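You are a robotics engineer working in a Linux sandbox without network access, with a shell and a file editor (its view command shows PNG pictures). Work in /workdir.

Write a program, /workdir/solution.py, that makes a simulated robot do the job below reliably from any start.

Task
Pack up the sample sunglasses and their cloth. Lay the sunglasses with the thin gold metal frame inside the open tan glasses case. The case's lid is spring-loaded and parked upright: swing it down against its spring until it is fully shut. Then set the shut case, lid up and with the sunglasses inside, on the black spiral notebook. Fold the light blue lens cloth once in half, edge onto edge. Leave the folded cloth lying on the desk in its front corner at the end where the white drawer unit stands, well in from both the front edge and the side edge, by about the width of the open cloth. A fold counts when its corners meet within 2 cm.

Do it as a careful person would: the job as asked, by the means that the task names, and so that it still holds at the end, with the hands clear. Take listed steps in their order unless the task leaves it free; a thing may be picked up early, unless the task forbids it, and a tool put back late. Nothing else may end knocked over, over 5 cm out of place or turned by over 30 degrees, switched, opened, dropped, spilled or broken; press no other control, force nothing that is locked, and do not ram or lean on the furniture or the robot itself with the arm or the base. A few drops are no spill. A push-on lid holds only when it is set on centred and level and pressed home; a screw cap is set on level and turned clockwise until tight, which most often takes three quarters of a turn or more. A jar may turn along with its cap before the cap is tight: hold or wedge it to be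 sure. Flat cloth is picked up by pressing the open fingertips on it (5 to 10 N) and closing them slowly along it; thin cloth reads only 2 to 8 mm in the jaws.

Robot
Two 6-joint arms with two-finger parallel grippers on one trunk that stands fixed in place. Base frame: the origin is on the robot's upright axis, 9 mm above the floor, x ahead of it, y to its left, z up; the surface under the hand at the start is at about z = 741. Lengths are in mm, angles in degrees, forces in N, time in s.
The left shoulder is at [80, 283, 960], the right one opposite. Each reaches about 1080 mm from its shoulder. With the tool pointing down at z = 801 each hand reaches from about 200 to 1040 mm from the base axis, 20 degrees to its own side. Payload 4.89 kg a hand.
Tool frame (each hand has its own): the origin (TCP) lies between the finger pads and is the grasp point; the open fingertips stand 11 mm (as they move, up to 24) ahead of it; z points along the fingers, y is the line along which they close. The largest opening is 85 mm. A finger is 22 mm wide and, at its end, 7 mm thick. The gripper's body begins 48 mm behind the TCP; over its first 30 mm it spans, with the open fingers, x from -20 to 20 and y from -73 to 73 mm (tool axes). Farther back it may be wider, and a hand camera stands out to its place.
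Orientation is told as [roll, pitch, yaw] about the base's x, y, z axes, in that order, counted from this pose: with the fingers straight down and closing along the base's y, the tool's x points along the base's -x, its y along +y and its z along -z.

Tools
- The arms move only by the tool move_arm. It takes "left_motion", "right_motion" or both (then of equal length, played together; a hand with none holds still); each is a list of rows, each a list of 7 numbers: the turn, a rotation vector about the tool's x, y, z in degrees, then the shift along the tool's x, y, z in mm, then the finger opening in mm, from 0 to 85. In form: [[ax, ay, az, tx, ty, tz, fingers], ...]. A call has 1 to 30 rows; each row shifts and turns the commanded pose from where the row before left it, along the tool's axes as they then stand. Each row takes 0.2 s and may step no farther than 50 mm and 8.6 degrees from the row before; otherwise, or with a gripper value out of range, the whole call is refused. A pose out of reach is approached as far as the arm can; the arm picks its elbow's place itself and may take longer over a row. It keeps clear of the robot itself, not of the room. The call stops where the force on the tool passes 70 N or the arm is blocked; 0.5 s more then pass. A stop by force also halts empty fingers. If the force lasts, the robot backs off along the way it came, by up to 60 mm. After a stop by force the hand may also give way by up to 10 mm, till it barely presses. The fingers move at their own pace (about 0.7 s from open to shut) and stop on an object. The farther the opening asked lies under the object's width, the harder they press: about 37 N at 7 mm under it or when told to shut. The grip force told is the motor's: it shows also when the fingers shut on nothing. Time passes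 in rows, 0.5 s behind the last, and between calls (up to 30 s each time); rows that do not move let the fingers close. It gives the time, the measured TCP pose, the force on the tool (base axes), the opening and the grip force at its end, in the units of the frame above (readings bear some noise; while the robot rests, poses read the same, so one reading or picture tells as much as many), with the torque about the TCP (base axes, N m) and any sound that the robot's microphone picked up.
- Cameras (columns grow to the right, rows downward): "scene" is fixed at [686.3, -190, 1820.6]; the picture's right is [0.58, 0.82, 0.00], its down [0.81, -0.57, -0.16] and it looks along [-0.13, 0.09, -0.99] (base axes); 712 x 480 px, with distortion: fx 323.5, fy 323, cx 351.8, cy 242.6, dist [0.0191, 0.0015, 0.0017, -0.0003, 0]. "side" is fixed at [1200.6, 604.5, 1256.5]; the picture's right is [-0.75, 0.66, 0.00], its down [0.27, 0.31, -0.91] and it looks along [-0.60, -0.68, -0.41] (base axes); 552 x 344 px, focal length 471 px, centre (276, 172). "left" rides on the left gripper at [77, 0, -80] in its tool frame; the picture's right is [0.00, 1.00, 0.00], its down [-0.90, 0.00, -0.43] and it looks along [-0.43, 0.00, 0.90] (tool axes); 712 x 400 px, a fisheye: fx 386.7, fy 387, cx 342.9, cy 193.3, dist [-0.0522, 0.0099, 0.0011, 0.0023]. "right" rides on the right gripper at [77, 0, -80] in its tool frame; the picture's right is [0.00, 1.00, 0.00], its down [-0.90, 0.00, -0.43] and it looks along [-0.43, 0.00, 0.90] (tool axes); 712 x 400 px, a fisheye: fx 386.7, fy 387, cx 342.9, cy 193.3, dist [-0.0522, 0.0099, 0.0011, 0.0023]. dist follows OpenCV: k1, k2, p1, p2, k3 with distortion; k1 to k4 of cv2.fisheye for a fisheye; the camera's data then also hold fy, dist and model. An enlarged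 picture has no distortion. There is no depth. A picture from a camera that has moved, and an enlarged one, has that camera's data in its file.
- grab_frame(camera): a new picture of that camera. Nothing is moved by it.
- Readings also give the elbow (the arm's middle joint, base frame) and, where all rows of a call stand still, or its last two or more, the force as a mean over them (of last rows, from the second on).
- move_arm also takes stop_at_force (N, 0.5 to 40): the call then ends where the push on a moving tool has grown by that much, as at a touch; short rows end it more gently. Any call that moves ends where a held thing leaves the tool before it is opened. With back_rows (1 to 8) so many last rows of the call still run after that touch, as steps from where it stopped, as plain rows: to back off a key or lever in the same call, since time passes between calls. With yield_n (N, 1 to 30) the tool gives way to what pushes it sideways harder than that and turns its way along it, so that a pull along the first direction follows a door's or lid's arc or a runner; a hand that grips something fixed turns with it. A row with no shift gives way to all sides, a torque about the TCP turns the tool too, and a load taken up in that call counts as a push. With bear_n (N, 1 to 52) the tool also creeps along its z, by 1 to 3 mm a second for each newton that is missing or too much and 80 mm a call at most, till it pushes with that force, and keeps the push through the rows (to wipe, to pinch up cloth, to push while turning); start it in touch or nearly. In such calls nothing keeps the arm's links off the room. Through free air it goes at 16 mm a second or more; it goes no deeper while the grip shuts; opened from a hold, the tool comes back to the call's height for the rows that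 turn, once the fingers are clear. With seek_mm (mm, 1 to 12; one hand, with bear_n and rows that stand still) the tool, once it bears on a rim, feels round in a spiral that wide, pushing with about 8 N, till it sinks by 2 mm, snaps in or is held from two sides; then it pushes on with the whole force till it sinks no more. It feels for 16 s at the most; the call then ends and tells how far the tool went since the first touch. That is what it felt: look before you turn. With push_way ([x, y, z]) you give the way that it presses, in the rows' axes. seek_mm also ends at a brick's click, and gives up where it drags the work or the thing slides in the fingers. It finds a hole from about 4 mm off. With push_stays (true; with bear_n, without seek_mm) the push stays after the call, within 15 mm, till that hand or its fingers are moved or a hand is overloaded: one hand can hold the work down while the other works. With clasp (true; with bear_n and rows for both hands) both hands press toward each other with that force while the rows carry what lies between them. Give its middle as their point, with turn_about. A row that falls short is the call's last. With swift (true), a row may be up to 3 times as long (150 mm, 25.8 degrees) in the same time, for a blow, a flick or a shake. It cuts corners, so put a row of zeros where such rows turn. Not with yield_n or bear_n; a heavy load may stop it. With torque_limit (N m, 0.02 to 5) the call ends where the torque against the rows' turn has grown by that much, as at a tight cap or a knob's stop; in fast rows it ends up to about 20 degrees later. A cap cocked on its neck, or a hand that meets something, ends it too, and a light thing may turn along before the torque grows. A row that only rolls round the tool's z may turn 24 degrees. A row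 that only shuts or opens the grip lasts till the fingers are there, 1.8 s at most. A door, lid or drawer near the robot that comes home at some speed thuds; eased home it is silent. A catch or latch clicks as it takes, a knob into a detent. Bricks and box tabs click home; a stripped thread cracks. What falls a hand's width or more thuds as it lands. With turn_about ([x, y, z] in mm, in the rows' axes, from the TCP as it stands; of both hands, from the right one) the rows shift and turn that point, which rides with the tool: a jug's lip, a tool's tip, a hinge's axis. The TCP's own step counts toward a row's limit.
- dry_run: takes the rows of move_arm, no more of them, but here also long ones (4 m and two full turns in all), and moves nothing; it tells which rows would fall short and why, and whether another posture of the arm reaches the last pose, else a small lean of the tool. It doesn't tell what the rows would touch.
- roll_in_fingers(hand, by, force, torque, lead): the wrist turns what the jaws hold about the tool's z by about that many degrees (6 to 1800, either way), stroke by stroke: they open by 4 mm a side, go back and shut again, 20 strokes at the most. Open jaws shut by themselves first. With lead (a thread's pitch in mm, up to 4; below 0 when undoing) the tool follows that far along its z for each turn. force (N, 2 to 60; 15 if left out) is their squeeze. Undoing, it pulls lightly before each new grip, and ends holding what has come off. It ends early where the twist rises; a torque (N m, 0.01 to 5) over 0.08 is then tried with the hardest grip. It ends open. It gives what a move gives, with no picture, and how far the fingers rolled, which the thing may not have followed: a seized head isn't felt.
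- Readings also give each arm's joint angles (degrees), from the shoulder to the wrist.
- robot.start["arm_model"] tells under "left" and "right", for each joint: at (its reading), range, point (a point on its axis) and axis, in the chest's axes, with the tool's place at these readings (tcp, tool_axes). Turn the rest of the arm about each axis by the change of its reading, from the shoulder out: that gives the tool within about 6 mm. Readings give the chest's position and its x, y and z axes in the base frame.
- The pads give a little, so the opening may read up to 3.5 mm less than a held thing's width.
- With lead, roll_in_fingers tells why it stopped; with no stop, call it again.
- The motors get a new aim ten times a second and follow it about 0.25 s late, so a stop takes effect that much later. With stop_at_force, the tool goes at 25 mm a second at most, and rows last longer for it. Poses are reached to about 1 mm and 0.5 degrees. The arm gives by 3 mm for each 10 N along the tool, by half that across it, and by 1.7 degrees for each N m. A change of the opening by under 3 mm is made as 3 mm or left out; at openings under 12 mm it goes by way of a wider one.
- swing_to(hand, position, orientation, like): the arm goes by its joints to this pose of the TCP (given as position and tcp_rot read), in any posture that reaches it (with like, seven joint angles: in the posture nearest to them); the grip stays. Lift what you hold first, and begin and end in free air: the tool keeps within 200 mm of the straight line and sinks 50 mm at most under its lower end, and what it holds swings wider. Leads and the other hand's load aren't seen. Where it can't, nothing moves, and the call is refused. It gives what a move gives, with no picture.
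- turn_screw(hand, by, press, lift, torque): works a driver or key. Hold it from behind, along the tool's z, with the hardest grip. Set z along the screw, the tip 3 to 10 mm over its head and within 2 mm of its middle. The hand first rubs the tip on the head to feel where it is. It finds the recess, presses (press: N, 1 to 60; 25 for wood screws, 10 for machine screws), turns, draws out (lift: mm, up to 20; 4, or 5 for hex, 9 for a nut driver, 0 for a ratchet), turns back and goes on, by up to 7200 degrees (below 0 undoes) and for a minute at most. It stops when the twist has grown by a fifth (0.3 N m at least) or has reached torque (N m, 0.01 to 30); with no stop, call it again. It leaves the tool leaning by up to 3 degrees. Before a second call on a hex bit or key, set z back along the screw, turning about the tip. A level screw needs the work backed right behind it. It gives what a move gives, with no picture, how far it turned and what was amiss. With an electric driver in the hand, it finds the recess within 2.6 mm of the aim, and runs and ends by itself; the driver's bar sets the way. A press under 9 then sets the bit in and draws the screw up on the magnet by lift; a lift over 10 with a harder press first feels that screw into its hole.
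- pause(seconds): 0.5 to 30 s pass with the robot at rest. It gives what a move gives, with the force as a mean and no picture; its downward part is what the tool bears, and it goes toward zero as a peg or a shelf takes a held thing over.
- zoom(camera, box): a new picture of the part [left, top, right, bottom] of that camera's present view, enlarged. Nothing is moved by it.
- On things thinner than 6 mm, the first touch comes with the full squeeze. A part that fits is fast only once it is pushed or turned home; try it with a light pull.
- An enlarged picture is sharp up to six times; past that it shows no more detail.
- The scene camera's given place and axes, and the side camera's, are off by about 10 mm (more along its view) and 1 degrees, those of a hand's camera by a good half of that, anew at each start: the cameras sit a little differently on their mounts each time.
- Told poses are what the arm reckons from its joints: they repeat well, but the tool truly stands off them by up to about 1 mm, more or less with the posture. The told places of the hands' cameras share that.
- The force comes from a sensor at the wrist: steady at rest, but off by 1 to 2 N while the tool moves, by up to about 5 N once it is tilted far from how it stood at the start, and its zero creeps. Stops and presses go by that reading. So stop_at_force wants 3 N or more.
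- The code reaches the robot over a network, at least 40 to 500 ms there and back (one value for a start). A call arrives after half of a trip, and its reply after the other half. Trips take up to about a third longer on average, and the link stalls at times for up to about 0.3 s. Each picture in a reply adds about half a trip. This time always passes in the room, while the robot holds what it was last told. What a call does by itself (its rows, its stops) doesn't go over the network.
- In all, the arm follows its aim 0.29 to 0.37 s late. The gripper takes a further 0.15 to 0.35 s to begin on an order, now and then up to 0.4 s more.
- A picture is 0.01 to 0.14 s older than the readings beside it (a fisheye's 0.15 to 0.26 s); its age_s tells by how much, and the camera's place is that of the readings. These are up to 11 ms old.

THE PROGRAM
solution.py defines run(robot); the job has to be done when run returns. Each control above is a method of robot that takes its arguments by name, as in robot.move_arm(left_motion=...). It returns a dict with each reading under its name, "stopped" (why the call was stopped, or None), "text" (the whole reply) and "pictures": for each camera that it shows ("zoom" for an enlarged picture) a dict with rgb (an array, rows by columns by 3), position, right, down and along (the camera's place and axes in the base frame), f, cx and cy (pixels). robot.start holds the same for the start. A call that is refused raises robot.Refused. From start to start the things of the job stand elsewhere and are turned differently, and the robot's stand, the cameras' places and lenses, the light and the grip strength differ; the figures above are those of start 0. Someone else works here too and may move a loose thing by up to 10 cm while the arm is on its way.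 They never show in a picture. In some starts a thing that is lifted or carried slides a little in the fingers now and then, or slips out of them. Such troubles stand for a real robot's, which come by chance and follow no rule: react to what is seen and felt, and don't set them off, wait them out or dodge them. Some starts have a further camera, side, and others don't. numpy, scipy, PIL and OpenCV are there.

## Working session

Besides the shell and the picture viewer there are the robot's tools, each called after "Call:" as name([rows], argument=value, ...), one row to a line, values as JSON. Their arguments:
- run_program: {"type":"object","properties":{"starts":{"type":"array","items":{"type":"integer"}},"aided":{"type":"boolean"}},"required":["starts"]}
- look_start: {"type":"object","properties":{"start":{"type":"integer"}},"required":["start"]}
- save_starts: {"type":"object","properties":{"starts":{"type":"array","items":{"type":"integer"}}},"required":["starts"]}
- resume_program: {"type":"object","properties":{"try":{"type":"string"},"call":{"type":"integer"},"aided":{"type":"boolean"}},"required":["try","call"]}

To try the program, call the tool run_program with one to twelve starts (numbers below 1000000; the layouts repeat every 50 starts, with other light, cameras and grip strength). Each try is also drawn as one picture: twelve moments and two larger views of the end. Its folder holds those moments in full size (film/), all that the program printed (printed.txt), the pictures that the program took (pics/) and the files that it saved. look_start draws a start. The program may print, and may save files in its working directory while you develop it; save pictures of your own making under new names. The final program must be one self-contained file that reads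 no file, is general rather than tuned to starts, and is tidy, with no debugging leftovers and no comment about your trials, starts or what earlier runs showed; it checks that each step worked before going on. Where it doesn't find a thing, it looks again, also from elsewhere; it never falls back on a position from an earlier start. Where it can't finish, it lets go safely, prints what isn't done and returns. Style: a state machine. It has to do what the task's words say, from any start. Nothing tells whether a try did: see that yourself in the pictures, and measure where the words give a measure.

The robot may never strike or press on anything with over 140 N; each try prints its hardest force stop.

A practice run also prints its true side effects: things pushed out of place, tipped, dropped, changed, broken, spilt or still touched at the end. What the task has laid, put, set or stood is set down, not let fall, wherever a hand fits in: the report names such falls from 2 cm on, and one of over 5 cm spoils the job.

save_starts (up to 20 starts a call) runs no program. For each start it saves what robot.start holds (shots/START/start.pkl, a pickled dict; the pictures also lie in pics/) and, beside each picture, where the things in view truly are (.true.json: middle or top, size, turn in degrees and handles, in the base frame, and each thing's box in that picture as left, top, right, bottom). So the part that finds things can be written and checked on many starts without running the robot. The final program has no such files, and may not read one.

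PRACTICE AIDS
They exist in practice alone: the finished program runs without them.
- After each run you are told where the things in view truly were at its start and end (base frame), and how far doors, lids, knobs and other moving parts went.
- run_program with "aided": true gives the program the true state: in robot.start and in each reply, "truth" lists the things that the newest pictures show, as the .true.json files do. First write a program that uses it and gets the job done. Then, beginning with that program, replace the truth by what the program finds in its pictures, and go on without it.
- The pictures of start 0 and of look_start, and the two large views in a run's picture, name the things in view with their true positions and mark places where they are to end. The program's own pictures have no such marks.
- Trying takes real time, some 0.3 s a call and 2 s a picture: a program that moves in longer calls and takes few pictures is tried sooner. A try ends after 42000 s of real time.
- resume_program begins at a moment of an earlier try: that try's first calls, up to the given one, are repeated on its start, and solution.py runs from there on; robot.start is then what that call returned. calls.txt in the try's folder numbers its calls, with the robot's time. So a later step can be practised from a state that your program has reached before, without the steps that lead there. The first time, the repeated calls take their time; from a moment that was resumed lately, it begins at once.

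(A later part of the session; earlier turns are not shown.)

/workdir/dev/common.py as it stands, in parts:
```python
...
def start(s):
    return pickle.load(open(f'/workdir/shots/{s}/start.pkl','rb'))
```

View /workdir/dev/m_scene.png

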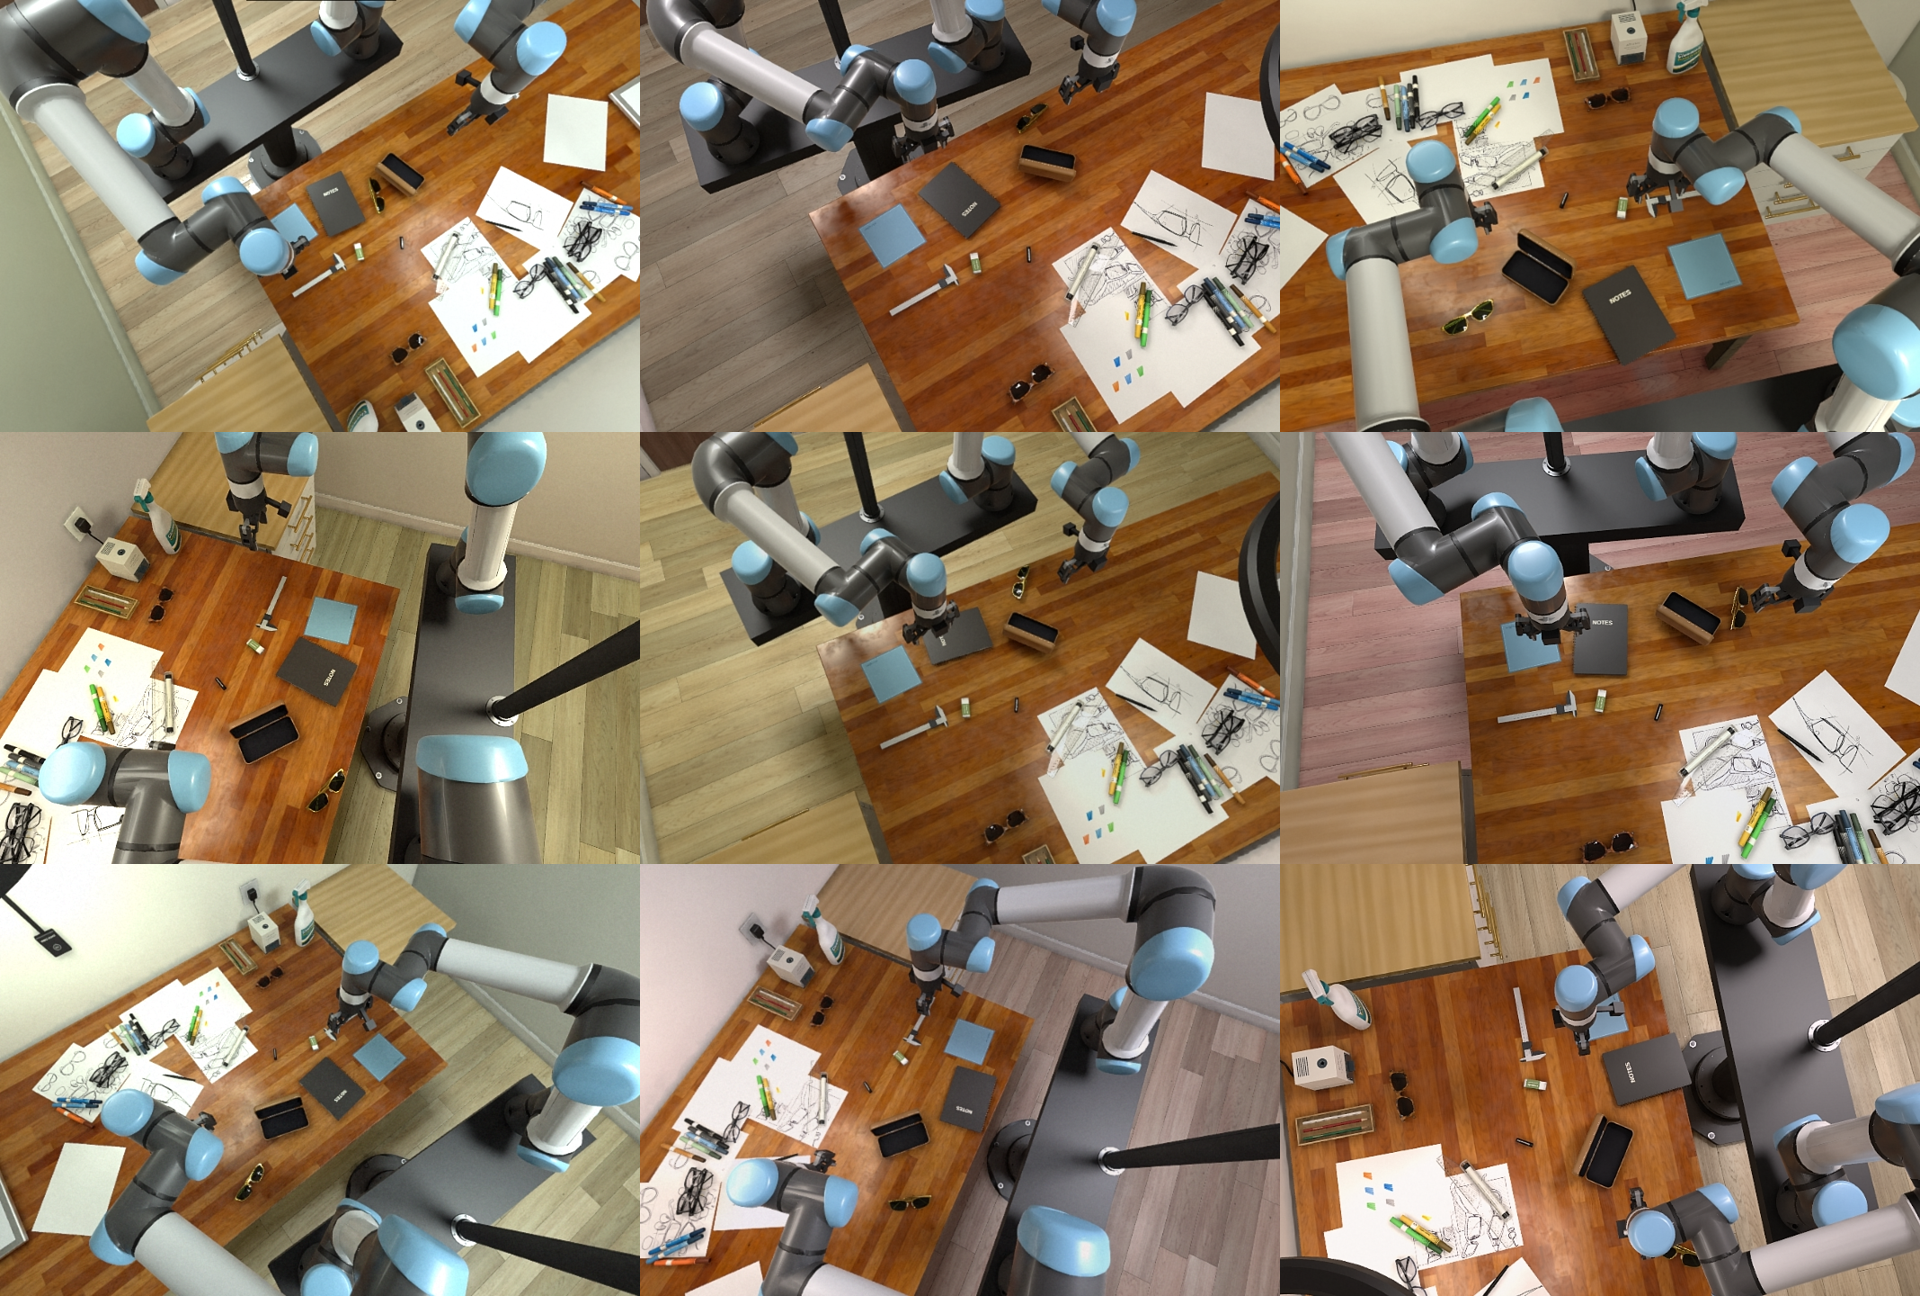

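```bash
cd /workdir && cat > dev/base.py <<'EOF'
import numpy as np, cv2, pickle, json
from scipy.spatial.transform import Rotation as Rot
R0 = np.diag([-1.0, 1.0, -1.0])
def rpy(r, p, y):
    return Rot.from_euler('xyz', [r, p, y], degrees=True).as_matrix() @ R0
class Bot:
    def __init__(s, robot):
        s.r = robot; s.last = dict(robot.start); s.grip = {h: min(85, robot.start[h+'_opening']) for h in ('left','right')}
        s.T = {}
        s.note(robot.start)
    def note(s, rep):
        s.last.update(rep)
        tr = rep.get('truth')
        if tr:
            for t in (tr['things'] if isinstance(tr, dict) and 'things' in tr else tr): s.T[t['name']] = t
        return rep
    def pose(s, h):
        return np.array(s.last[h+'_position']), rpy(*s.last[h+'_tcp_rot'])
    def rows(s, h, way, step=45, turn=8):
        p, R = s.pose(h); rows = []
        for q, Q, g in way:
            q = p if q is None else np.array(q, float); Q = R if Q is None else Q
            if g is not None: s.grip[h] = g
            rv = Rot.from_matrix(R.T @ Q).as_rotvec(degrees=True)
            n = max(1, int(np.ceil(max(np.linalg.norm(q-p)/step, np.linalg.norm(rv)/turn))))
            dR = Rot.from_rotvec(rv/n, degrees=True).as_matrix(); d = (q-p)/n
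            for i in range(n):
                rows.append([*map(float, rv/n), *map(float, R.T @ d), float(s.grip[h])]); R = R @ dR
            p = q
        return rows
    def path(s, h, way, step=45, turn=8, hold=0, **kw):
        rows = s.rows(h, way, step, turn) + [[0]*6+[float(s.grip[h])]]*hold
        for i in range(0, len(rows), 30):
            rep = s.note(s.r.move_arm(**{h+'_motion': rows[i:i+30]}, **kw))
            if rep['stopped']: break
        print(f"{rep['clock']:.1f}", h, 'want', None if way[-1][0] is None else np.round(way[-1][0],1), 'got', rep[h+'_position'], rep[h+'_tcp_rot'], 'F', rep[h+'_contact_force'], 'T', rep[h+'_ft_torque'], 'open', rep[h+'_opening'], rep[h+'_finger_force'], rep['stopped'], rep.get('sound'), list(rep.get('pictures', {})))
        return rep
    def go(s, h, p=None, R=None, g=None, **kw):
        return s.path(h, [(p, R, g)], **kw)
    def pic(s, cam):
        return s.note(s.r.grab_frame(camera=cam))['pictures'][cam]
    def zoom(s, cam, box):
        return s.note(s.r.zoom(camera=cam, box=[int(b) for b in box]))['pictures']['zoom']
def project(c, P):
    d = np.asarray(P, float) - c['position']
    X, Y, Z = d @ c['right'], d @ c['down'], d @ c['along']
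    x, y = X/Z, Y/Z
    if c.get('model') == 'fisheye':
        r = np.hypot(X, Y) + 1e-9; t = np.arctan2(r, Z); k = c['dist']
        td = t*(1+k[0]*t**2+k[1]*t**4+k[2]*t**6+k[3]*t**8); x, y = X/r*td, Y/r*td
    elif c.get('dist') is not None:
        k1,k2,p1,p2,k3 = c['dist']; r2 = x*x+y*y; q = 1+k1*r2+k2*r2**2+k3*r2**3
        x, y = x*q+2*p1*x*y+p2*(r2+2*x*x), y*q+p1*(r2+2*y*y)+2*p2*x*y
    return np.stack([c['cx']+c['f']*x, c['cy']+c.get('fy', c['f'])*y], -1)
EOF
cat > dev/e1.py <<'EOF'
def run(robot):
    b = Bot(robot)
    print(type(robot.start['truth']))
    g = b.T['gold sunglasses']; c = b.T['tan glasses case']; l = b.T['lens cloth']
    G = np.array(g['centre']); C = np.array(c['centre']); L = np.array(l['centre'])
    def shot(h, P, w):
        p = b.pic(h); u = project(p, P)
        z = b.zoom(h, [max(0,u[0]-w), max(0,u[1]-w*.7), min(712,u[0]+w), min(400,u[1]+w*.7)])
        print({k:(v if k!='rgb' else v.shape) for k,v in z.items()})
    def aim(h, P, R, dist):
        al = R @ np.array([-0.43, 0, 0.903]); cam = P - al*dist
        return b.go(h, cam - R @ np.array([77, 0, -80]), R, hold=2)
    rep = aim('left', G, rpy(0, 0, g['yaw']+90), 220); print(rep['text']); print(rep.keys())
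    shot('left', G, 150)
    aim('left', G, rpy(0, 25.5, g['yaw']+90), 220); shot('left', G, 150)
    aim('left', G, rpy(0, -20, g['yaw']), 260); shot('left', G, 120)
    aim('left', G, rpy(0, 0, g['yaw']-90), 260); shot('left', G, 130)
    aim('left', C, rpy(0, 0, c['yaw']+90), 300); shot('left', C+[0,0,20], 170)
    aim('left', C, rpy(0, -20, c['yaw']), 330); shot('left', C+[0,0,20], 170)
    aim('right', L, rpy(0, 0, 0), 300); shot('right', L, 200)
    p = b.pic('side'); u = project(p, G); b.zoom('side', [u[0]-60,u[1]-40,u[0]+60,u[1]+40])
    u = project(p, C); b.zoom('side', [u[0]-60,u[1]-50,u[0]+60,u[1]+30])
    p = b.pic('scene'); u = project(p, L); z=b.zoom('scene', [u[0]-60,u[1]-50,u[0]+60,u[1]+50])
    print({k:(v if k!='rgb' else v.shape) for k,v in z.items()})
    print(b.last['text'])
EOF
cat dev/base.py dev/e1.py > solution.py
```

```text
(no output)
```

Call:
run_program(starts=[2], aided=true)

```text
start 2: the program ran to its end; ended at 32 s after 26 calls; force stops 0; side effects: none; picture: runs/003_start2/film.png
truly, at the start (base frame, mm): gold sunglasses middle [448.0, 403.0, 762.0], turned -69.0 degrees; tan case top [521.0, 231.0, 748.0], turned -135.0 degrees; tan case lid middle [564.0, 188.0, 804.0], turned to 100.0 degrees (shut 0.0, open 100.0); tan glasses case middle [521.0, 231.0, 757.0], turned -135.0 degrees; notebook middle [384.0, 25.0, 752.0], turned -74.0 degrees; lens cloth middle [471.0, -199.0, 746.0], its own corners [[391.0, -129.0, 746.0], [402.0, -279.0, 746.0], [552.0, -268.0, 746.0], [541.0, -119.0, 746.0]], 100% lying open; desk right corner top [471.0, -204.0, 746.0], turned -90.0 degrees; eraser middle [671.0, -28.0, 752.0], turned -20.0 degrees; caliper slide middle [668.0, -135.0, 749.0], slid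 to 0.0 (shut 0.0, open 150.0); gold sunglasses outer arm middle [465.0, 396.0, 748.0], turned to 1.2 degrees (shut 0.0, open 86.0); gold sunglasses inner arm middle [454.0, 419.0, 753.0], turned to -0.0 degrees (shut 0.0, open 86.0); caliper middle [665.0, -202.0, 748.0], turned -90.0 degrees; black felt pen cap middle [727.0, 120.0, 752.0], turned -120.0 degrees; ruler roller middle [846.0, 224.0, 755.0], turned to 0.1 degrees (shut 0.0, open 360.0); rolling ruler middle [864.0, 234.0, 756.0], turned -60.0 degrees
truly, at the end (base frame, mm): gold sunglasses middle [448.0, 403.0, 762.0], turned -69.0 degrees; tan case top [521.0, 231.0, 748.0], turned -135.0 degrees; tan case lid middle [564.0, 188.0, 804.0], turned to 100.0 degrees (shut 0.0, open 100.0); tan glasses case middle [521.0, 231.0, 757.0], turned -135.0 degrees; notebook middle [384.0, 25.0, 752.0], turned -74.0 degrees; lens cloth middle [471.0, -199.0, 746.0], its own corners [[391.0, -129.0, 746.0], [402.0, -279.0, 746.0], [552.0, -268.0, 746.0], [541.0, -119.0, 746.0]], 100% lying open; desk right corner top [471.0, -204.0, 746.0], turned -90.0 degrees; gold sunglasses outer arm middle [465.0, 396.0, 748.0], turned to 1.2 degrees (shut 0.0, open 86.0); gold sunglasses inner arm middle [454.0, 419.0, 753.0], turned to -0.0 degrees (shut 0.0, open 86.0); black felt pen cap middle [727.0, 120.0, 752.0], turned -120.0 degrees; ruler roller middle [846.0, 224.0, 755.0], turned to 0.1 degrees (shut 0.0, open 360.0); caliper middle [665.0, -202.0, 748.0], turned -90.0 degrees; rolling ruler middle [864.0, 234.0, 756.0], turned -60.0 degrees; caliper slide middle [668.0, -135.0, 749.0], slid to 0.0 (shut 0.0, open 150.0); black felt pen middle [871.0, 466.0, 751.0], turned -48.0 degrees; eraser middle [671.0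, -28.0, 752.0], turned -20.0 degrees
truly, parts that move: tan case lid turns from 0 (shut) to 100 (open) degrees: 100 at the start, 100 to 100 on the way, 100 at the end; caliper slide slides from 0 (shut) to 150 (open) mm: 0 at the start, 0 to 0 on the way, 0 at the end; gold sunglasses outer arm turns from 0 (shut) to 86 (open) degrees: 1.2 at the start, 1.2 to 1.2 on the way, 1.2 at the end; gold sunglasses inner arm turns from 0 (shut) to 86 (open) degrees: -0 at the start, -0 to -0 on the way, -0 at the end; ruler roller turns from 0 (shut) to 360 (open) degrees: 0.1 at the start, 0.1 to 0.1 on the way, 0.1 at the end
9]), 'down': array([0.9338, 0.3578, 0.0091]), 'along': array([ 0.0074,  0.0059, -1.    ]), 'f': 836.2, 'cx': 361.1, 'cy': 359.2, 'age_s': 0.189, 'rgb': (712, 712, 3)}
10.4 left want [417.3 483.  895.5] got [417.9, 482.3, 896.3] [-0.2, -19.8, -68.6] F [0.0, -0.7, -1.3] T [0.06, -0.05, -0.01] open 85.2 0.0 None None []
{'position': array([381.6, 575.1, 944.8]), 'right': array([ 0.9312,  0.3646, -0.0022]), 'down': array([ 0.2585, -0.656 ,  0.7091]), 'along': array([ 0.2571, -0.6609, -0.7051]), 'f': 1082.6, 'cx': 358.8, 'cy': 356.8, 'age_s': 0.171, 'rgb': (712, 712, 3)}
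15.2 left want [480.5 415.5 916.8] got [478.8, 416.4, 916.0] [0.2, -0.2, -157.2] F [-0.5, -0.1, 0.5] T [0.02, -0.06, 0.01] open 85.2 0.0 None None []
{'position': array([550.3, 447. , 995.1]), 'right': array([ 0.3877, -0.9218,  0.0027]), 'down': array([-0.8315, -0.3484,  0.4327]), 'along': array([-0.398 , -0.17  , -0.9015]), 'f': 988.6, 'cx': 355.4, 'cy': 359.7, 'age_s': 0.185, 'rgb': (712, 712, 3)}
20.6 left want [484.2 267.8 947.9] got [484.9, 267.4, 947.8] [-0.1, 0.2, -45.0] F [0.0, 0.1, 0.4] T [0.0, 0.01, 0.0] open 85.2 0.1 None None []
{'position': array([ 430.3,  321.4, 1027.5]), 'right': array([ 7.066e-01,  7.076e-01, -7.000e-04]), 'down': array([ 0.6406, -0.6393,  0.4253]), 'along': array([ 0.3005, -0.301 , -0.905 ]), 'f': 710.8, 'cx': 355.6, 'cy': 327.3, 'age_s': 0.191, 'rgb': (712, 712, 3)}
25.3 left want [616.8 326.8 939.6] got [616.5, 326.6, 939.9] [0.0, -20.0, -135.0] F [0.3, -0.7, -0.3] T [0.05, 0.03, -0.05] open 85.2 0.2 None None []
{'position': array([686.7, 397.3, 988.2]), 'right': array([ 0.7073, -0.7069, -0.0021]), 'down': array([-0.4954, -0.4979,  0.7118]), 'along': array([-0.5042, -0.5024, -0.7023]), 'f': 707.6, 'cx': 355.6, 'cy': 316.0, 'age_s': 0.162, 'rgb': (712, 712, 3)}
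28.7 right want [ 419.  -199.   936.9] got [419.4, -198.8, 937.0] [0.1, -0.1, 0.0] F [0.2, 0.4, -0.5] T [-0.05, 0.05, 0.0] open 85.2 0.0 None None []
{'position': array([ 341.6, -197.4, 1017.7]), 'right': array([-1.0e-04,  1.0e+00,  3.3e-03]), 'down': array([ 0.9025, -0.0013,  0.4306]), 'along': array([ 0.4306,  0.003 , -0.9025]), 'f': 578.1, 'cx': 364.5, 'cy': 358.5, 'age_s': 0.215, 'rgb': (712, 712, 3)}
{'position': array([  -4. ,  186.6, 2142.5]), 'right': array([-0.2048, -0.9788,  0.    ]), 'down': array([-0.8831,  0.1848, -0.4313]), 'along': array([ 0.4222, -0.0883, -0.9022]), 'f': 3084.9, 'cx': -221.3, 'cy': 12.7, 'age_s': 0.05, 'rgb': (481, 712, 3)}
4.81 times; it has an f, cx and cy of its own
```

```bash
cd /workdir && ls runs/003_start2 runs/003_start2/*/; cat runs/003_start2/printed.txt | head -60; cat runs/003_start2/calls.txt | cut -c1-200; cat > dev/mont.py <<'EOF'
import sys
from PIL import Image, ImageDraw
def mont(files, out, cols=3, w=640):
    ims=[Image.open(f).convert('RGB') if isinstance(f,str) else Image.fromarray(f) for f in files]
    ims=[m.resize((w,int(m.height*w/m.width)),Image.LANCZOS) for m in ims]
    h=max(m.height for m in ims); rows=(len(ims)+cols-1)//cols
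    W=Image.new('RGB',(w*cols,h*rows))
    for i,m in enumerate(ims):
        if isinstance(files[i],str): ImageDraw.Draw(m).text((3,3),'/'.join(files[i].split('/')[-3:]),fill=(255,255,0))
        W.paste(m,(w*(i%cols),h*(i//cols)))
    W.save(out)
if __name__=='__main__':
    mont(sys.argv[3:], '/workdir/dev/m.png', int(sys.argv[1]), int(sys.argv[2]))
EOF
python3 dev/mont.py 3 600 $(ls runs/003_start2/pics/*zoom.png | head -9)
```

```text
runs/003_start2:
calls.txt
film
film.png
pics
printed.txt
solution.py

runs/003_start2/film/:
00_0s.png
01_5s.png
02_5s.png
03_11s.png
04_16s.png
05_16s.png
06_21s.png
07_21s.png
08_29s.png
09_31s.png
10_31s.png
11_32s.png

runs/003_start2/pics/:
000_left.json
000_left.png
000_right.json
000_right.png
000_scene.json
000_scene.png
000_side.json
000_side.png
002_left.json
002_left.png
003_zoom.json
003_zoom.png
006_left.json
006_left.png
007_zoom.json
007_zoom.png
009_left.json
009_left.png
011_zoom.json
011_zoom.png
013_left.json
013_left.png
014_zoom.json
014_zoom.png
017_left.json
017_left.png
018_zoom.json
018_zoom.png
021_left.json
021_left.png
022_zoom.json
022_zoom.png
025_right.json
025_right.png
026_zoom.json
026_zoom.png
027_side.json
027_side.png
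028_zoom.json
028_zoom.png
029_zoom.json
029_zoom.png
030_scene.json
030_scene.png
031_zoom.json
031_zoom.png
<class 'list'>
2.3 left want [431.6 396.7 880.7] got [431.8, 396.6, 880.4] [-0.1, 0.2, 20.9] F [0.6, 0.0, 0.6] T [0.03, 0.07, 0.01] open 85.2 0.1 None None []
clock: 2.3
left_position: [431.8, 396.6, 880.4]
left_tcp_rot: [-0.1, 0.2, 20.9]
left_contact_force: [0.6, 0.0, 0.6]
left_mean force: [0.26, 0.56, -0.05]
left_ft_torque: [0.03, 0.07, 0.01]
left_opening: 85.2
left_finger_force: 0.1
left_joint angles: [-17.6, -6.2, 0.0, 137.6, 131.3, 89.9, 3.3]
left_elbow: [18.2, 398.8, 1382.8]
right_position: [556.2, -71.8, 1025.4]
right_tcp_rot: [0.1, 0.0, 0.0]
right_contact_force: [-0.4, 0.1, 0.0]
right_mean force: [-0.12, 0.14, 0.1]
right_ft_torque: [-0.01, -0.06, 0.0]
right_opening: 85.2
right_finger_force: 0.1
right_joint angles: [22.3, 15.3, 0.0, 89.8, 105.2, 89.9, 22.3]
right_elbow: [160.9, -371.0, 1369.9]
left joints allow a turn about the tool's z of: [170.0, -170.0]
chest position: [-0.0, 0.2, 960.0]
chest axes: [[1.0, 0.0, 0.0], [0.0, 1.0, 0.0], [0.0, 0.0, 1.0]]
dict_keys(['stopped', 'text', 'clock', 'left_position', 'left_tcp_rot', 'left_contact_force', 'left_mean force', 'left_ft_torque', 'left_opening', 'left_finger_force', 'left_joint angles', 'left_elbow', 'right_position', 'right_tcp_rot', 'right_contact_force', 'right_mean force', 'right_ft_torque', 'right_opening', 'right_finger_force', 'right_joint angles', 'right_elbow', "left joints allow a turn about the tool's z of", 'chest position', 'chest axes', 'truth', 'pictures'])
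{'position': array([359.7, 369.2, 960.7]), 'right': array([-0.3574,  0.934 , -0.    ]), 'down': array([0.8443, 0.323 , 0.4275]), 'along': array([ 0.3993,  0.1528, -0.904 ]), 'f': 836.6, 'cx': 358.3, 'cy': 354.2, 'age_s': 0.188, 'rgb': (712, 712, 3)}
5.5 left want [480.9 415.6 876.7] got [480.3, 415.9, 877.1] [0.0, 25.0, 20.9] F [0.6, -0.4, 0.3] T [0.03, 0.05, -0.04] open 85.2 0.1 None None []
{'position': array([446.6, 402.5, 981.6]), 'right': array([-0.3578,  0.9338,  0.0029]), 'down': array([0.9338, 0.3578, 0.0091]), 'along': array([ 0.0074,  0.0059, -1.    ]), 'f': 836.2, 'cx': 361.1, 'cy': 359.2, 'age_s': 0.189, 'rgb': (712, 712, 3)}
10.4 left want [417.3 483.  895.5] got [417.9, 482.3, 896.3] [-0.2, -19.8, -68.6] F [0.0, -0.7, -1.3] T [0.06, -0.05, -0.01] open 85.2 0.0 None None []
{'position': array([381.6, 575.1, 944.8]), 'right': array([ 0.9312,  0.3646, -0.0022]), 'down': array([ 0.2585, -0.656 ,  0.7091]), 'along': array([ 0.2571, -0.6609, -0.7051]), 'f': 1082.6, 'cx': 358.8, 'cy': 356.8, 'age_s': 0.171, 'rgb': (712, 712, 3)}
15.2 left want [480.5 415.5 916.8] got [478.8, 416.4, 916.0] [0.2, -0.2, -157.2] F [-0.5, -0.1, 0.5] T [0.02, -0.06, 0.01] open 85.2 0.0 None None []
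{'position': array([550.3, 447. , 995.1]), 'right': array([ 0.3877, -0.9218,  0.0027]), 'down': array([-0.8315, -0.3484,  0.4327]), 'along': array([-0.398 , -0.17  , -0.9015]), 'f': 988.6, 'cx': 355.4, 'cy': 359.7, 'age_s': 0.185, 'rgb': (712, 712, 3)}
20.6 left want [484.2 267.8 947.9] got [484.9, 267.4, 947.8] [-0.1, 0.2, -45.0] F [0.0, 0.1, 0.4] T [0.0, 0.01, 0.0] open 85.2 0.1 None None []
{'position': array([ 430.3,  321.4, 1027.5]), 'right': array([ 7.066e-01,  7.076e-01, -7.000e-04]), 'down': array([ 0.6406, -0.6393,  0.4253]), 'along': array([ 0.3005, -0.301 , -0.905 ]), 'f': 710.8, 'cx': 355.6, 'cy': 327.3, 'age_s': 0.191, 'rgb': (712, 712, 3)}
25.3 left want [616.8 326.8 939.6] got [616.5, 326.6, 939.9] [0.0, -20.0, -135.0] F [0.3, -0.7, -0.3] T [0.05, 0.03, -0.05] open 85.2 0.2 None None []
{'position': array([686.7, 397.3, 988.2]), 'right': array([ 0.7073, -0.7069, -0.0021]), 'down': array([-0.4954, -0.4979,  0.7118]), 'along': array([-0.5042, -0.5024, -0.7023]), 'f': 707.6, 'cx': 355.6, 'cy': 316.0, 'age_s': 0.162, 'rgb': (712, 712, 3)}
28.7 right want [ 419.  -199.   936.9] got [419.4, -198.8, 937.0] [0.1, -0.1, 0.0] F [0.2, 0.4, -0.5] T [-0.05, 0.05, 0.0] open 85.2 0.0 None None []
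{'position': array([ 341.6, -197.4, 1017.7]), 'right': array([-1.0e-04,  1.0e+00,  3.3e-03]), 'down': array([ 0.9025, -0.0013,  0.4306]), 'along': array([ 0.4306,  0.003 , -0.9025]), 'f': 578.1, 'cx': 364.5, 'cy': 358.5, 'age_s': 0.215, 'rgb': (712, 712, 3)}
{'position': array([  -4. ,  186.6, 2142.5]), 'right': array([-0.2048, -0.9788,  0.    ]), 'down': array([-0.8831,  0.1848, -0.4313]), 'along': array([ 0.4222, -0.0883, -0.9022]), 'f': 3084.9, 'cx': -221.3, 'cy': 12.7, 'age_s': 0.05, 'rgb': (481, 712, 3)}
4.81 times; it has an f, cx and cy of its own
1 2.3 s move_arm
2 2.6 s grab_frame
3 3.1 s zoom
4 5.5 s move_arm
5 5.8 s grab_frame
6 6.3 s zoom
7 10.4 s move_arm
8 10.8 s grab_frame
9 11.2 s zoom
10 15.2 s move_arm
11 15.5 s grab_frame
12 16.0 s zoom
13 20.6 s move_arm
14 20.9 s grab_frame
15 21.4 s zoom
16 25.3 s move_arm
17 25.6 s grab_frame
18 26.1 s zoom
19 28.7 s move_arm
20 29.0 s grab_frame
21 29.5 s zoom
22 30.0 s grab_frame
23 30.4 s zoom
24 30.9 s zoom
25 31.4 s grab_frame
26 31.9 s zoom
```

View /workdir/dev/m.png

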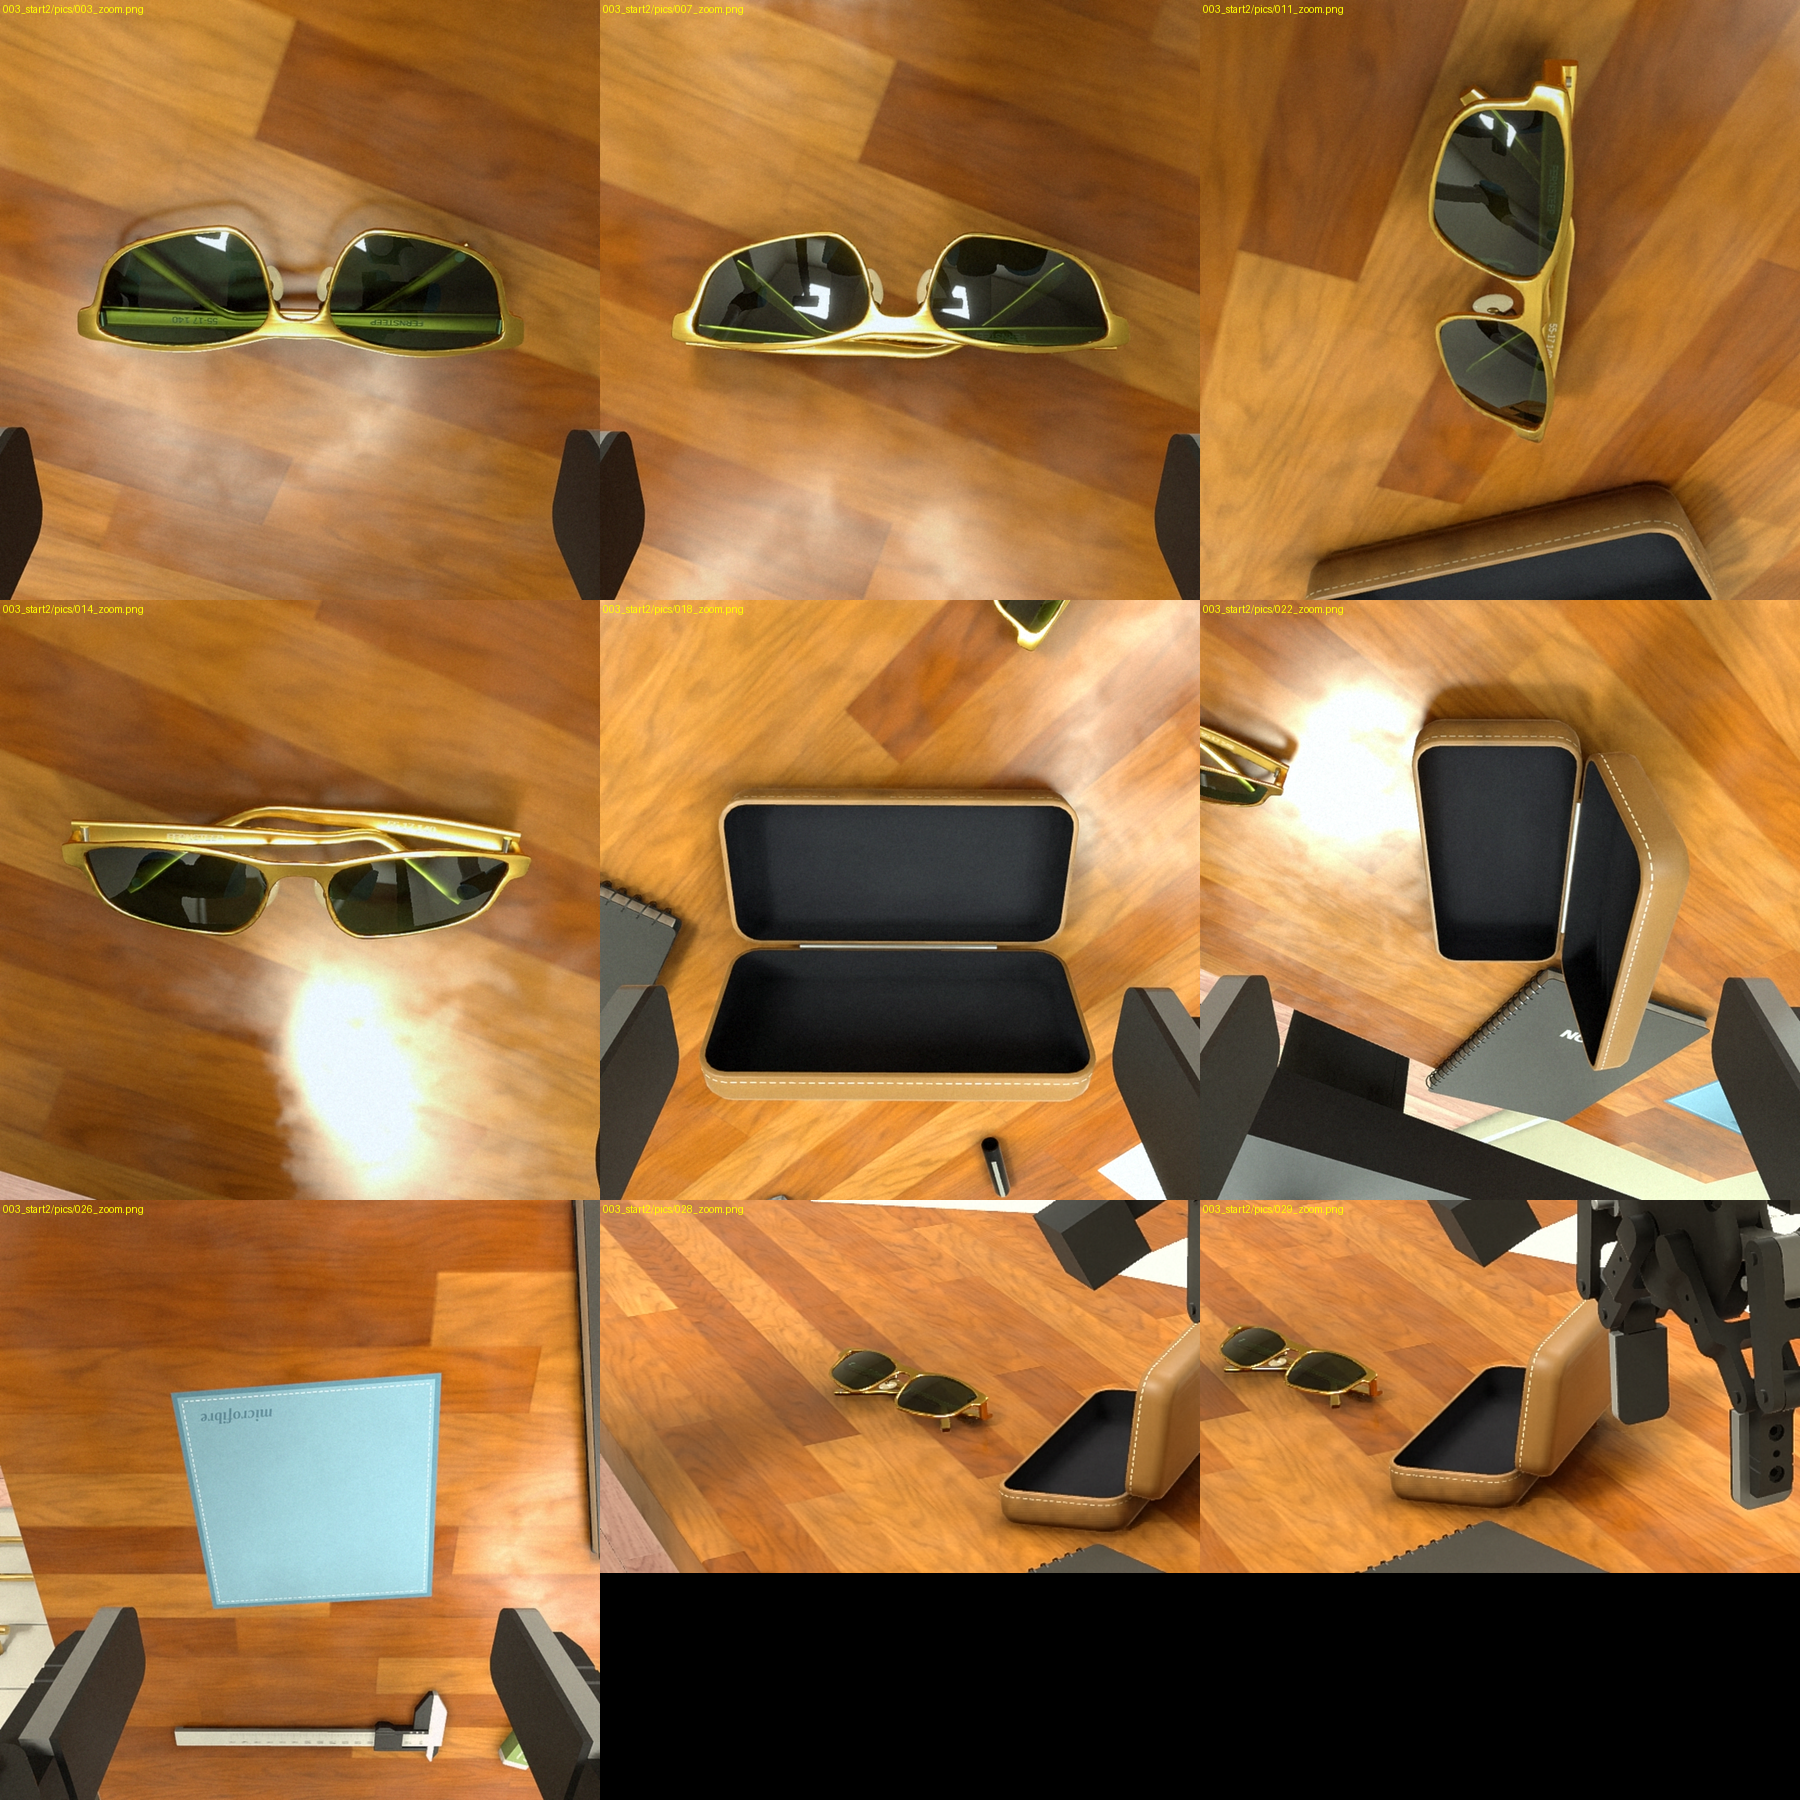

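```bash
cd /workdir && cat >> dev/base.py <<'EOF'
def dirv(a): return np.array([np.cos(np.radians(a)), np.sin(np.radians(a)), 0.0])
UP = np.array([0, 0, 1.0])
def wrap(a, m=360): return (a + m/2) % m - m/2
def side(b, P, w=60, cam='side'):
    c = b.r.start['pictures'][cam]; u = project(c, P); H, W = c['rgb'].shape[:2]
    u = np.clip(u, [w, w*.7], [W-w, H-w*.7])
    return b.zoom(cam, [u[0]-w, u[1]-w*.7, u[0]+w, u[1]+w*.7])
def tell(b, *names):
    for n in names:
        t = b.T[n]; print('   ', n, {k: t[k] for k in ('centre', 'yaw', 'tilt', 'now', 'foot_top_z', 'own_corners', 'top_z', 'lies_open') if k in t})
EOF
cat > dev/e2.py <<'EOF'
def run(robot):
    b = Bot(robot); h = 'left'
    g = b.T['gold sunglasses']; c = b.T['tan glasses case']
    G = np.array(g['centre']); C = np.array(c['centre']); z0 = c['foot_top_z'][0]
    G[2] = C[2] = z0
    P = np.array([560, 480, z0])
    for w in (85, 70, 55, 40, 20, 0):
        b.go(h, P+UP*35, rpy(0,0,0), w, hold=5)
        r = b.go(h, P+UP*5, step=2, stop_at_force=4)
        print('TIP', w, r['left_position'][2]-z0)
    b.go(h, P+UP*150, g=58)
    R = rpy(0, 0, wrap(g['yaw'], 180))
    b.go(h, G+UP*120, R, hold=1); b.pic(h)
    b.go(h, G+UP*28, R, step=20, hold=1); side(b, G); b.pic(h)
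    for w in (44, 40, 36, 33, 30, 27):
        r = b.go(h, g=w, hold=2)
        if r['left_finger_force'] > 10: break
    side(b, G); b.pic(h); tell(b, 'gold sunglasses', 'gold sunglasses outer arm')
    b.go(h, G+UP*160, step=20); b.pic(h); side(b, G+UP*140); tell(b, 'gold sunglasses', 'gold sunglasses outer arm', 'gold sunglasses inner arm')
    R = rpy(-12, 0, c['yaw']+180); print(R[:, 2], dirv(c['yaw']+90))
    tip = C + UP*8
    b.go(h, tip-R[:,2]*160, R, step=25)
    b.go(h, tip-R[:,2]*50, R, step=20); side(b, C+UP*40); b.pic(h)
    b.go(h, tip-R[:,2]*18, R, step=2, stop_at_force=3); side(b, C+UP*40); b.pic(h)
    tell(b, 'gold sunglasses', 'tan glasses case', 'tan case lid')
    b.go(h, b.pose(h)[0]+UP*1.5)
    b.go(h, g=b.grip[h]+10, hold=2); b.pic(h)
    b.go(h, tip-R[:,2]*160, R, step=15); side(b, C+UP*40); b.pic(h)
    tell(b, 'gold sunglasses', 'tan glasses case', 'tan case lid')
EOF
cat dev/base.py dev/e2.py > solution.py
```

```text
(no output)
```

Call:
run_program(starts=[2], aided=true)

```text
start 2: the program ran to its end; ended at 75 s after 42 calls; force stops 0; side effects: none; picture: runs/004_start2/film.png
truly, at the start (base frame, mm): gold sunglasses middle [448.0, 403.0, 762.0], turned -69.0 degrees; tan case top [521.0, 231.0, 748.0], turned -135.0 degrees; tan case lid middle [564.0, 188.0, 804.0], turned to 100.0 degrees (shut 0.0, open 100.0); tan glasses case middle [521.0, 231.0, 757.0], turned -135.0 degrees; notebook middle [384.0, 25.0, 752.0], turned -74.0 degrees; lens cloth middle [471.0, -199.0, 746.0], its own corners [[391.0, -129.0, 746.0], [402.0, -279.0, 746.0], [552.0, -268.0, 746.0], [541.0, -119.0, 746.0]], 100% lying open; desk right corner top [471.0, -204.0, 746.0], turned -90.0 degrees; eraser middle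 [671.0, -28.0, 752.0], turned -20.0 degrees; caliper slide middle [668.0, -135.0, 749.0], slid to 0.0 (shut 0.0, open 150.0); gold sunglasses outer arm middle [465.0, 396.0, 748.0], turned to 1.2 degrees (shut 0.0, open 86.0); gold sunglasses inner arm middle [454.0, 419.0, 753.0], turned to -0.0 degrees (shut 0.0, open 86.0); caliper middle [665.0, -202.0, 748.0], turned -90.0 degrees; black felt pen cap middle [727.0, 120.0, 752.0], turned -120.0 degrees; ruler roller middle [846.0, 224.0, 755.0], turned to 0.1 degrees (shut 0.0, open 360.0); rolling ruler middle [864.0, 234.0, 756.0], turned -60.0 degrees
truly, at the end (base frame, mm): gold sunglasses middle [446.0, 401.0, 762.0], turned -67.0 degrees; tan case top [521.0, 231.0, 748.0], turned -135.0 degrees; tan case lid middle [564.0, 188.0, 804.0], turned to 100.0 degrees (shut 0.0, open 100.0); tan glasses case middle [521.0, 231.0, 757.0], turned -135.0 degrees; notebook middle [384.0, 25.0, 752.0], turned -74.0 degrees; lens cloth middle [471.0, -199.0, 746.0], its own corners [[391.0, -129.0, 746.0], [402.0, -279.0, 746.0], [552.0, -268.0, 746.0], [541.0, -119.0, 746.0]], 100% lying open; desk right corner top [471.0, -204.0, 746.0], turned -90.0 degrees; gold sunglasses outer arm middle [463.0, 396.0, 748.0], turned to 1.3 degrees (shut 0.0, open 86.0); gold sunglasses inner arm middle [451.0, 418.0, 753.0], turned to -0.0 degrees (shut 0.0, open 86.0); eraser middle [671.0, -28.0, 752.0], turned -20.0 degrees; caliper slide middle [668.0, -135.0, 749.0], slid to 0.0 (shut 0.0, open 150.0); black felt pen cap middle [727.0, 120.0, 752.0], turned -120.0 degrees; caliper middle [665.0, -202.0, 748.0], turned -90.0 degrees; ruler roller middle [846.0, 224.0, 755.0], turned to 0.1 degrees (shut 0.0, open 360.0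); rolling ruler middle [864.0, 234.0, 756.0], turned -60.0 degrees
truly, parts that move: tan case lid turns from 0 (shut) to 100 (open) degrees: 100 at the start, 100 to 100 on the way, 100 at the end; caliper slide slides from 0 (shut) to 150 (open) mm: 0 at the start, 0 to 0 on the way, 0 at the end; gold sunglasses outer arm turns from 0 (shut) to 86 (open) degrees: 1.2 at the start, 1.2 to 1.3 on the way, 1.3 at the end; gold sunglasses inner arm turns from 0 (shut) to 86 (open) degrees: -0 at the start, -0 to -0 on the way, -0 at the end; ruler roller turns from 0 (shut) to 360 (open) degrees: 0.1 at the start, 0.1 to 0.1 on the way, 0.1 at the end
774.2] [-0.3, 0.0, -68.7] F [0.2, -0.1, 0.5] T [0.01, 0.01, 0.02] open 30.1 0.1 None None []
50.5 left want None got [448.2, 403.2, 774.2] [-0.3, 0.0, -68.7] F [0.2, 0.2, 0.5] T [-0.02, 0.02, 0.02] open 26.7 0.1 None None []
    gold sunglasses {'centre': [446.0, 401.0, 762.0], 'yaw': -67.0, 'tilt': 1, 'foot_top_z': [751.0, 773.0]}
    gold sunglasses outer arm {'centre': [463.0, 396.0, 748.0], 'now': 1.3}
53.9 left want [448. 403. 906.] got [447.5, 403.1, 905.8] [-0.1, 0.0, -68.7] F [0.1, 0.2, 0.2] T [-0.02, 0.02, -0.01] open 26.7 0.1 None None []
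    gold sunglasses {'centre': [446.0, 401.0, 762.0], 'yaw': -67.0, 'tilt': 1, 'foot_top_z': [751.0, 773.0]}
    gold sunglasses outer arm {'centre': [463.0, 396.0, 748.0], 'now': 1.3}
    gold sunglasses inner arm {'centre': [451.0, 418.0, 753.0], 'now': -0.0}
[ 0.14701577 -0.14701577 -0.9781476 ] [ 0.70710678 -0.70710678  0.        ]
58.8 left want [497.5 254.5 910.5] got [497.1, 254.2, 910.4] [-11.7, 0.0, 45.1] F [-0.2, 0.1, -0.3] T [-0.02, -0.04, 0.01] open 26.7 0.1 None None []
61.0 left want [513.6 238.4 802.9] got [514.2, 237.8, 803.1] [-12.0, -0.2, 45.0] F [-0.2, 0.1, -0.2] T [-0.02, -0.06, 0.01] open 26.7 0.0 None None []
66.4 left want [518.4 233.6 771.6] got [518.7, 233.5, 774.7] [-12.3, 0.2, 45.0] F [-0.1, 0.3, 0.6] T [0.03, -0.09, 0.01] open 26.7 0.0 stopped in row 17 (left hand): the force on the tool changed by as much as was asked; the commanded pose now lies on the row's line, as far along as the tool got None []
    gold sunglasses {'centre': [446.0, 401.0, 762.0], 'yaw': -67.0, 'tilt': 1, 'foot_top_z': [751.0, 773.0]}
    tan glasses case {'centre': [521.0, 231.0, 757.0], 'yaw': -135.0, 'tilt': 0, 'foot_top_z': [746.0, 768.0]}
    tan case lid {'centre': [564.0, 188.0, 804.0], 'now': 100.0}
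68.5 left want [518.7 233.5 776.2] got [518.7, 233.4, 776.2] [-12.3, 0.2, 45.0] F [0.0, 0.0, -0.4] T [-0.01, -0.01, 0.0] open 26.7 0.0 None None []
70.5 left want None got [518.7, 233.4, 776.3] [-12.3, 0.2, 45.0] F [0.0, 0.1, -0.6] T [0.0, -0.02, 0.01] open 36.9 0.1 None None []
74.0 left want [497.5 254.5 910.5] got [497.0, 255.0, 910.9] [-12.2, -0.2, 45.1] F [0.0, -0.3, -0.7] T [0.04, -0.05, -0.02] open 36.9 0.0 None None []
    gold sunglasses {'centre': [446.0, 401.0, 762.0], 'yaw': -67.0, 'tilt': 1, 'foot_top_z': [751.0, 773.0]}
    tan glasses case {'centre': [521.0, 231.0, 757.0], 'yaw': -135.0, 'tilt': 0, 'foot_top_z': [746.0, 768.0]}
    tan case lid {'centre': [564.0, 188.0, 804.0], 'now': 100.0}
```

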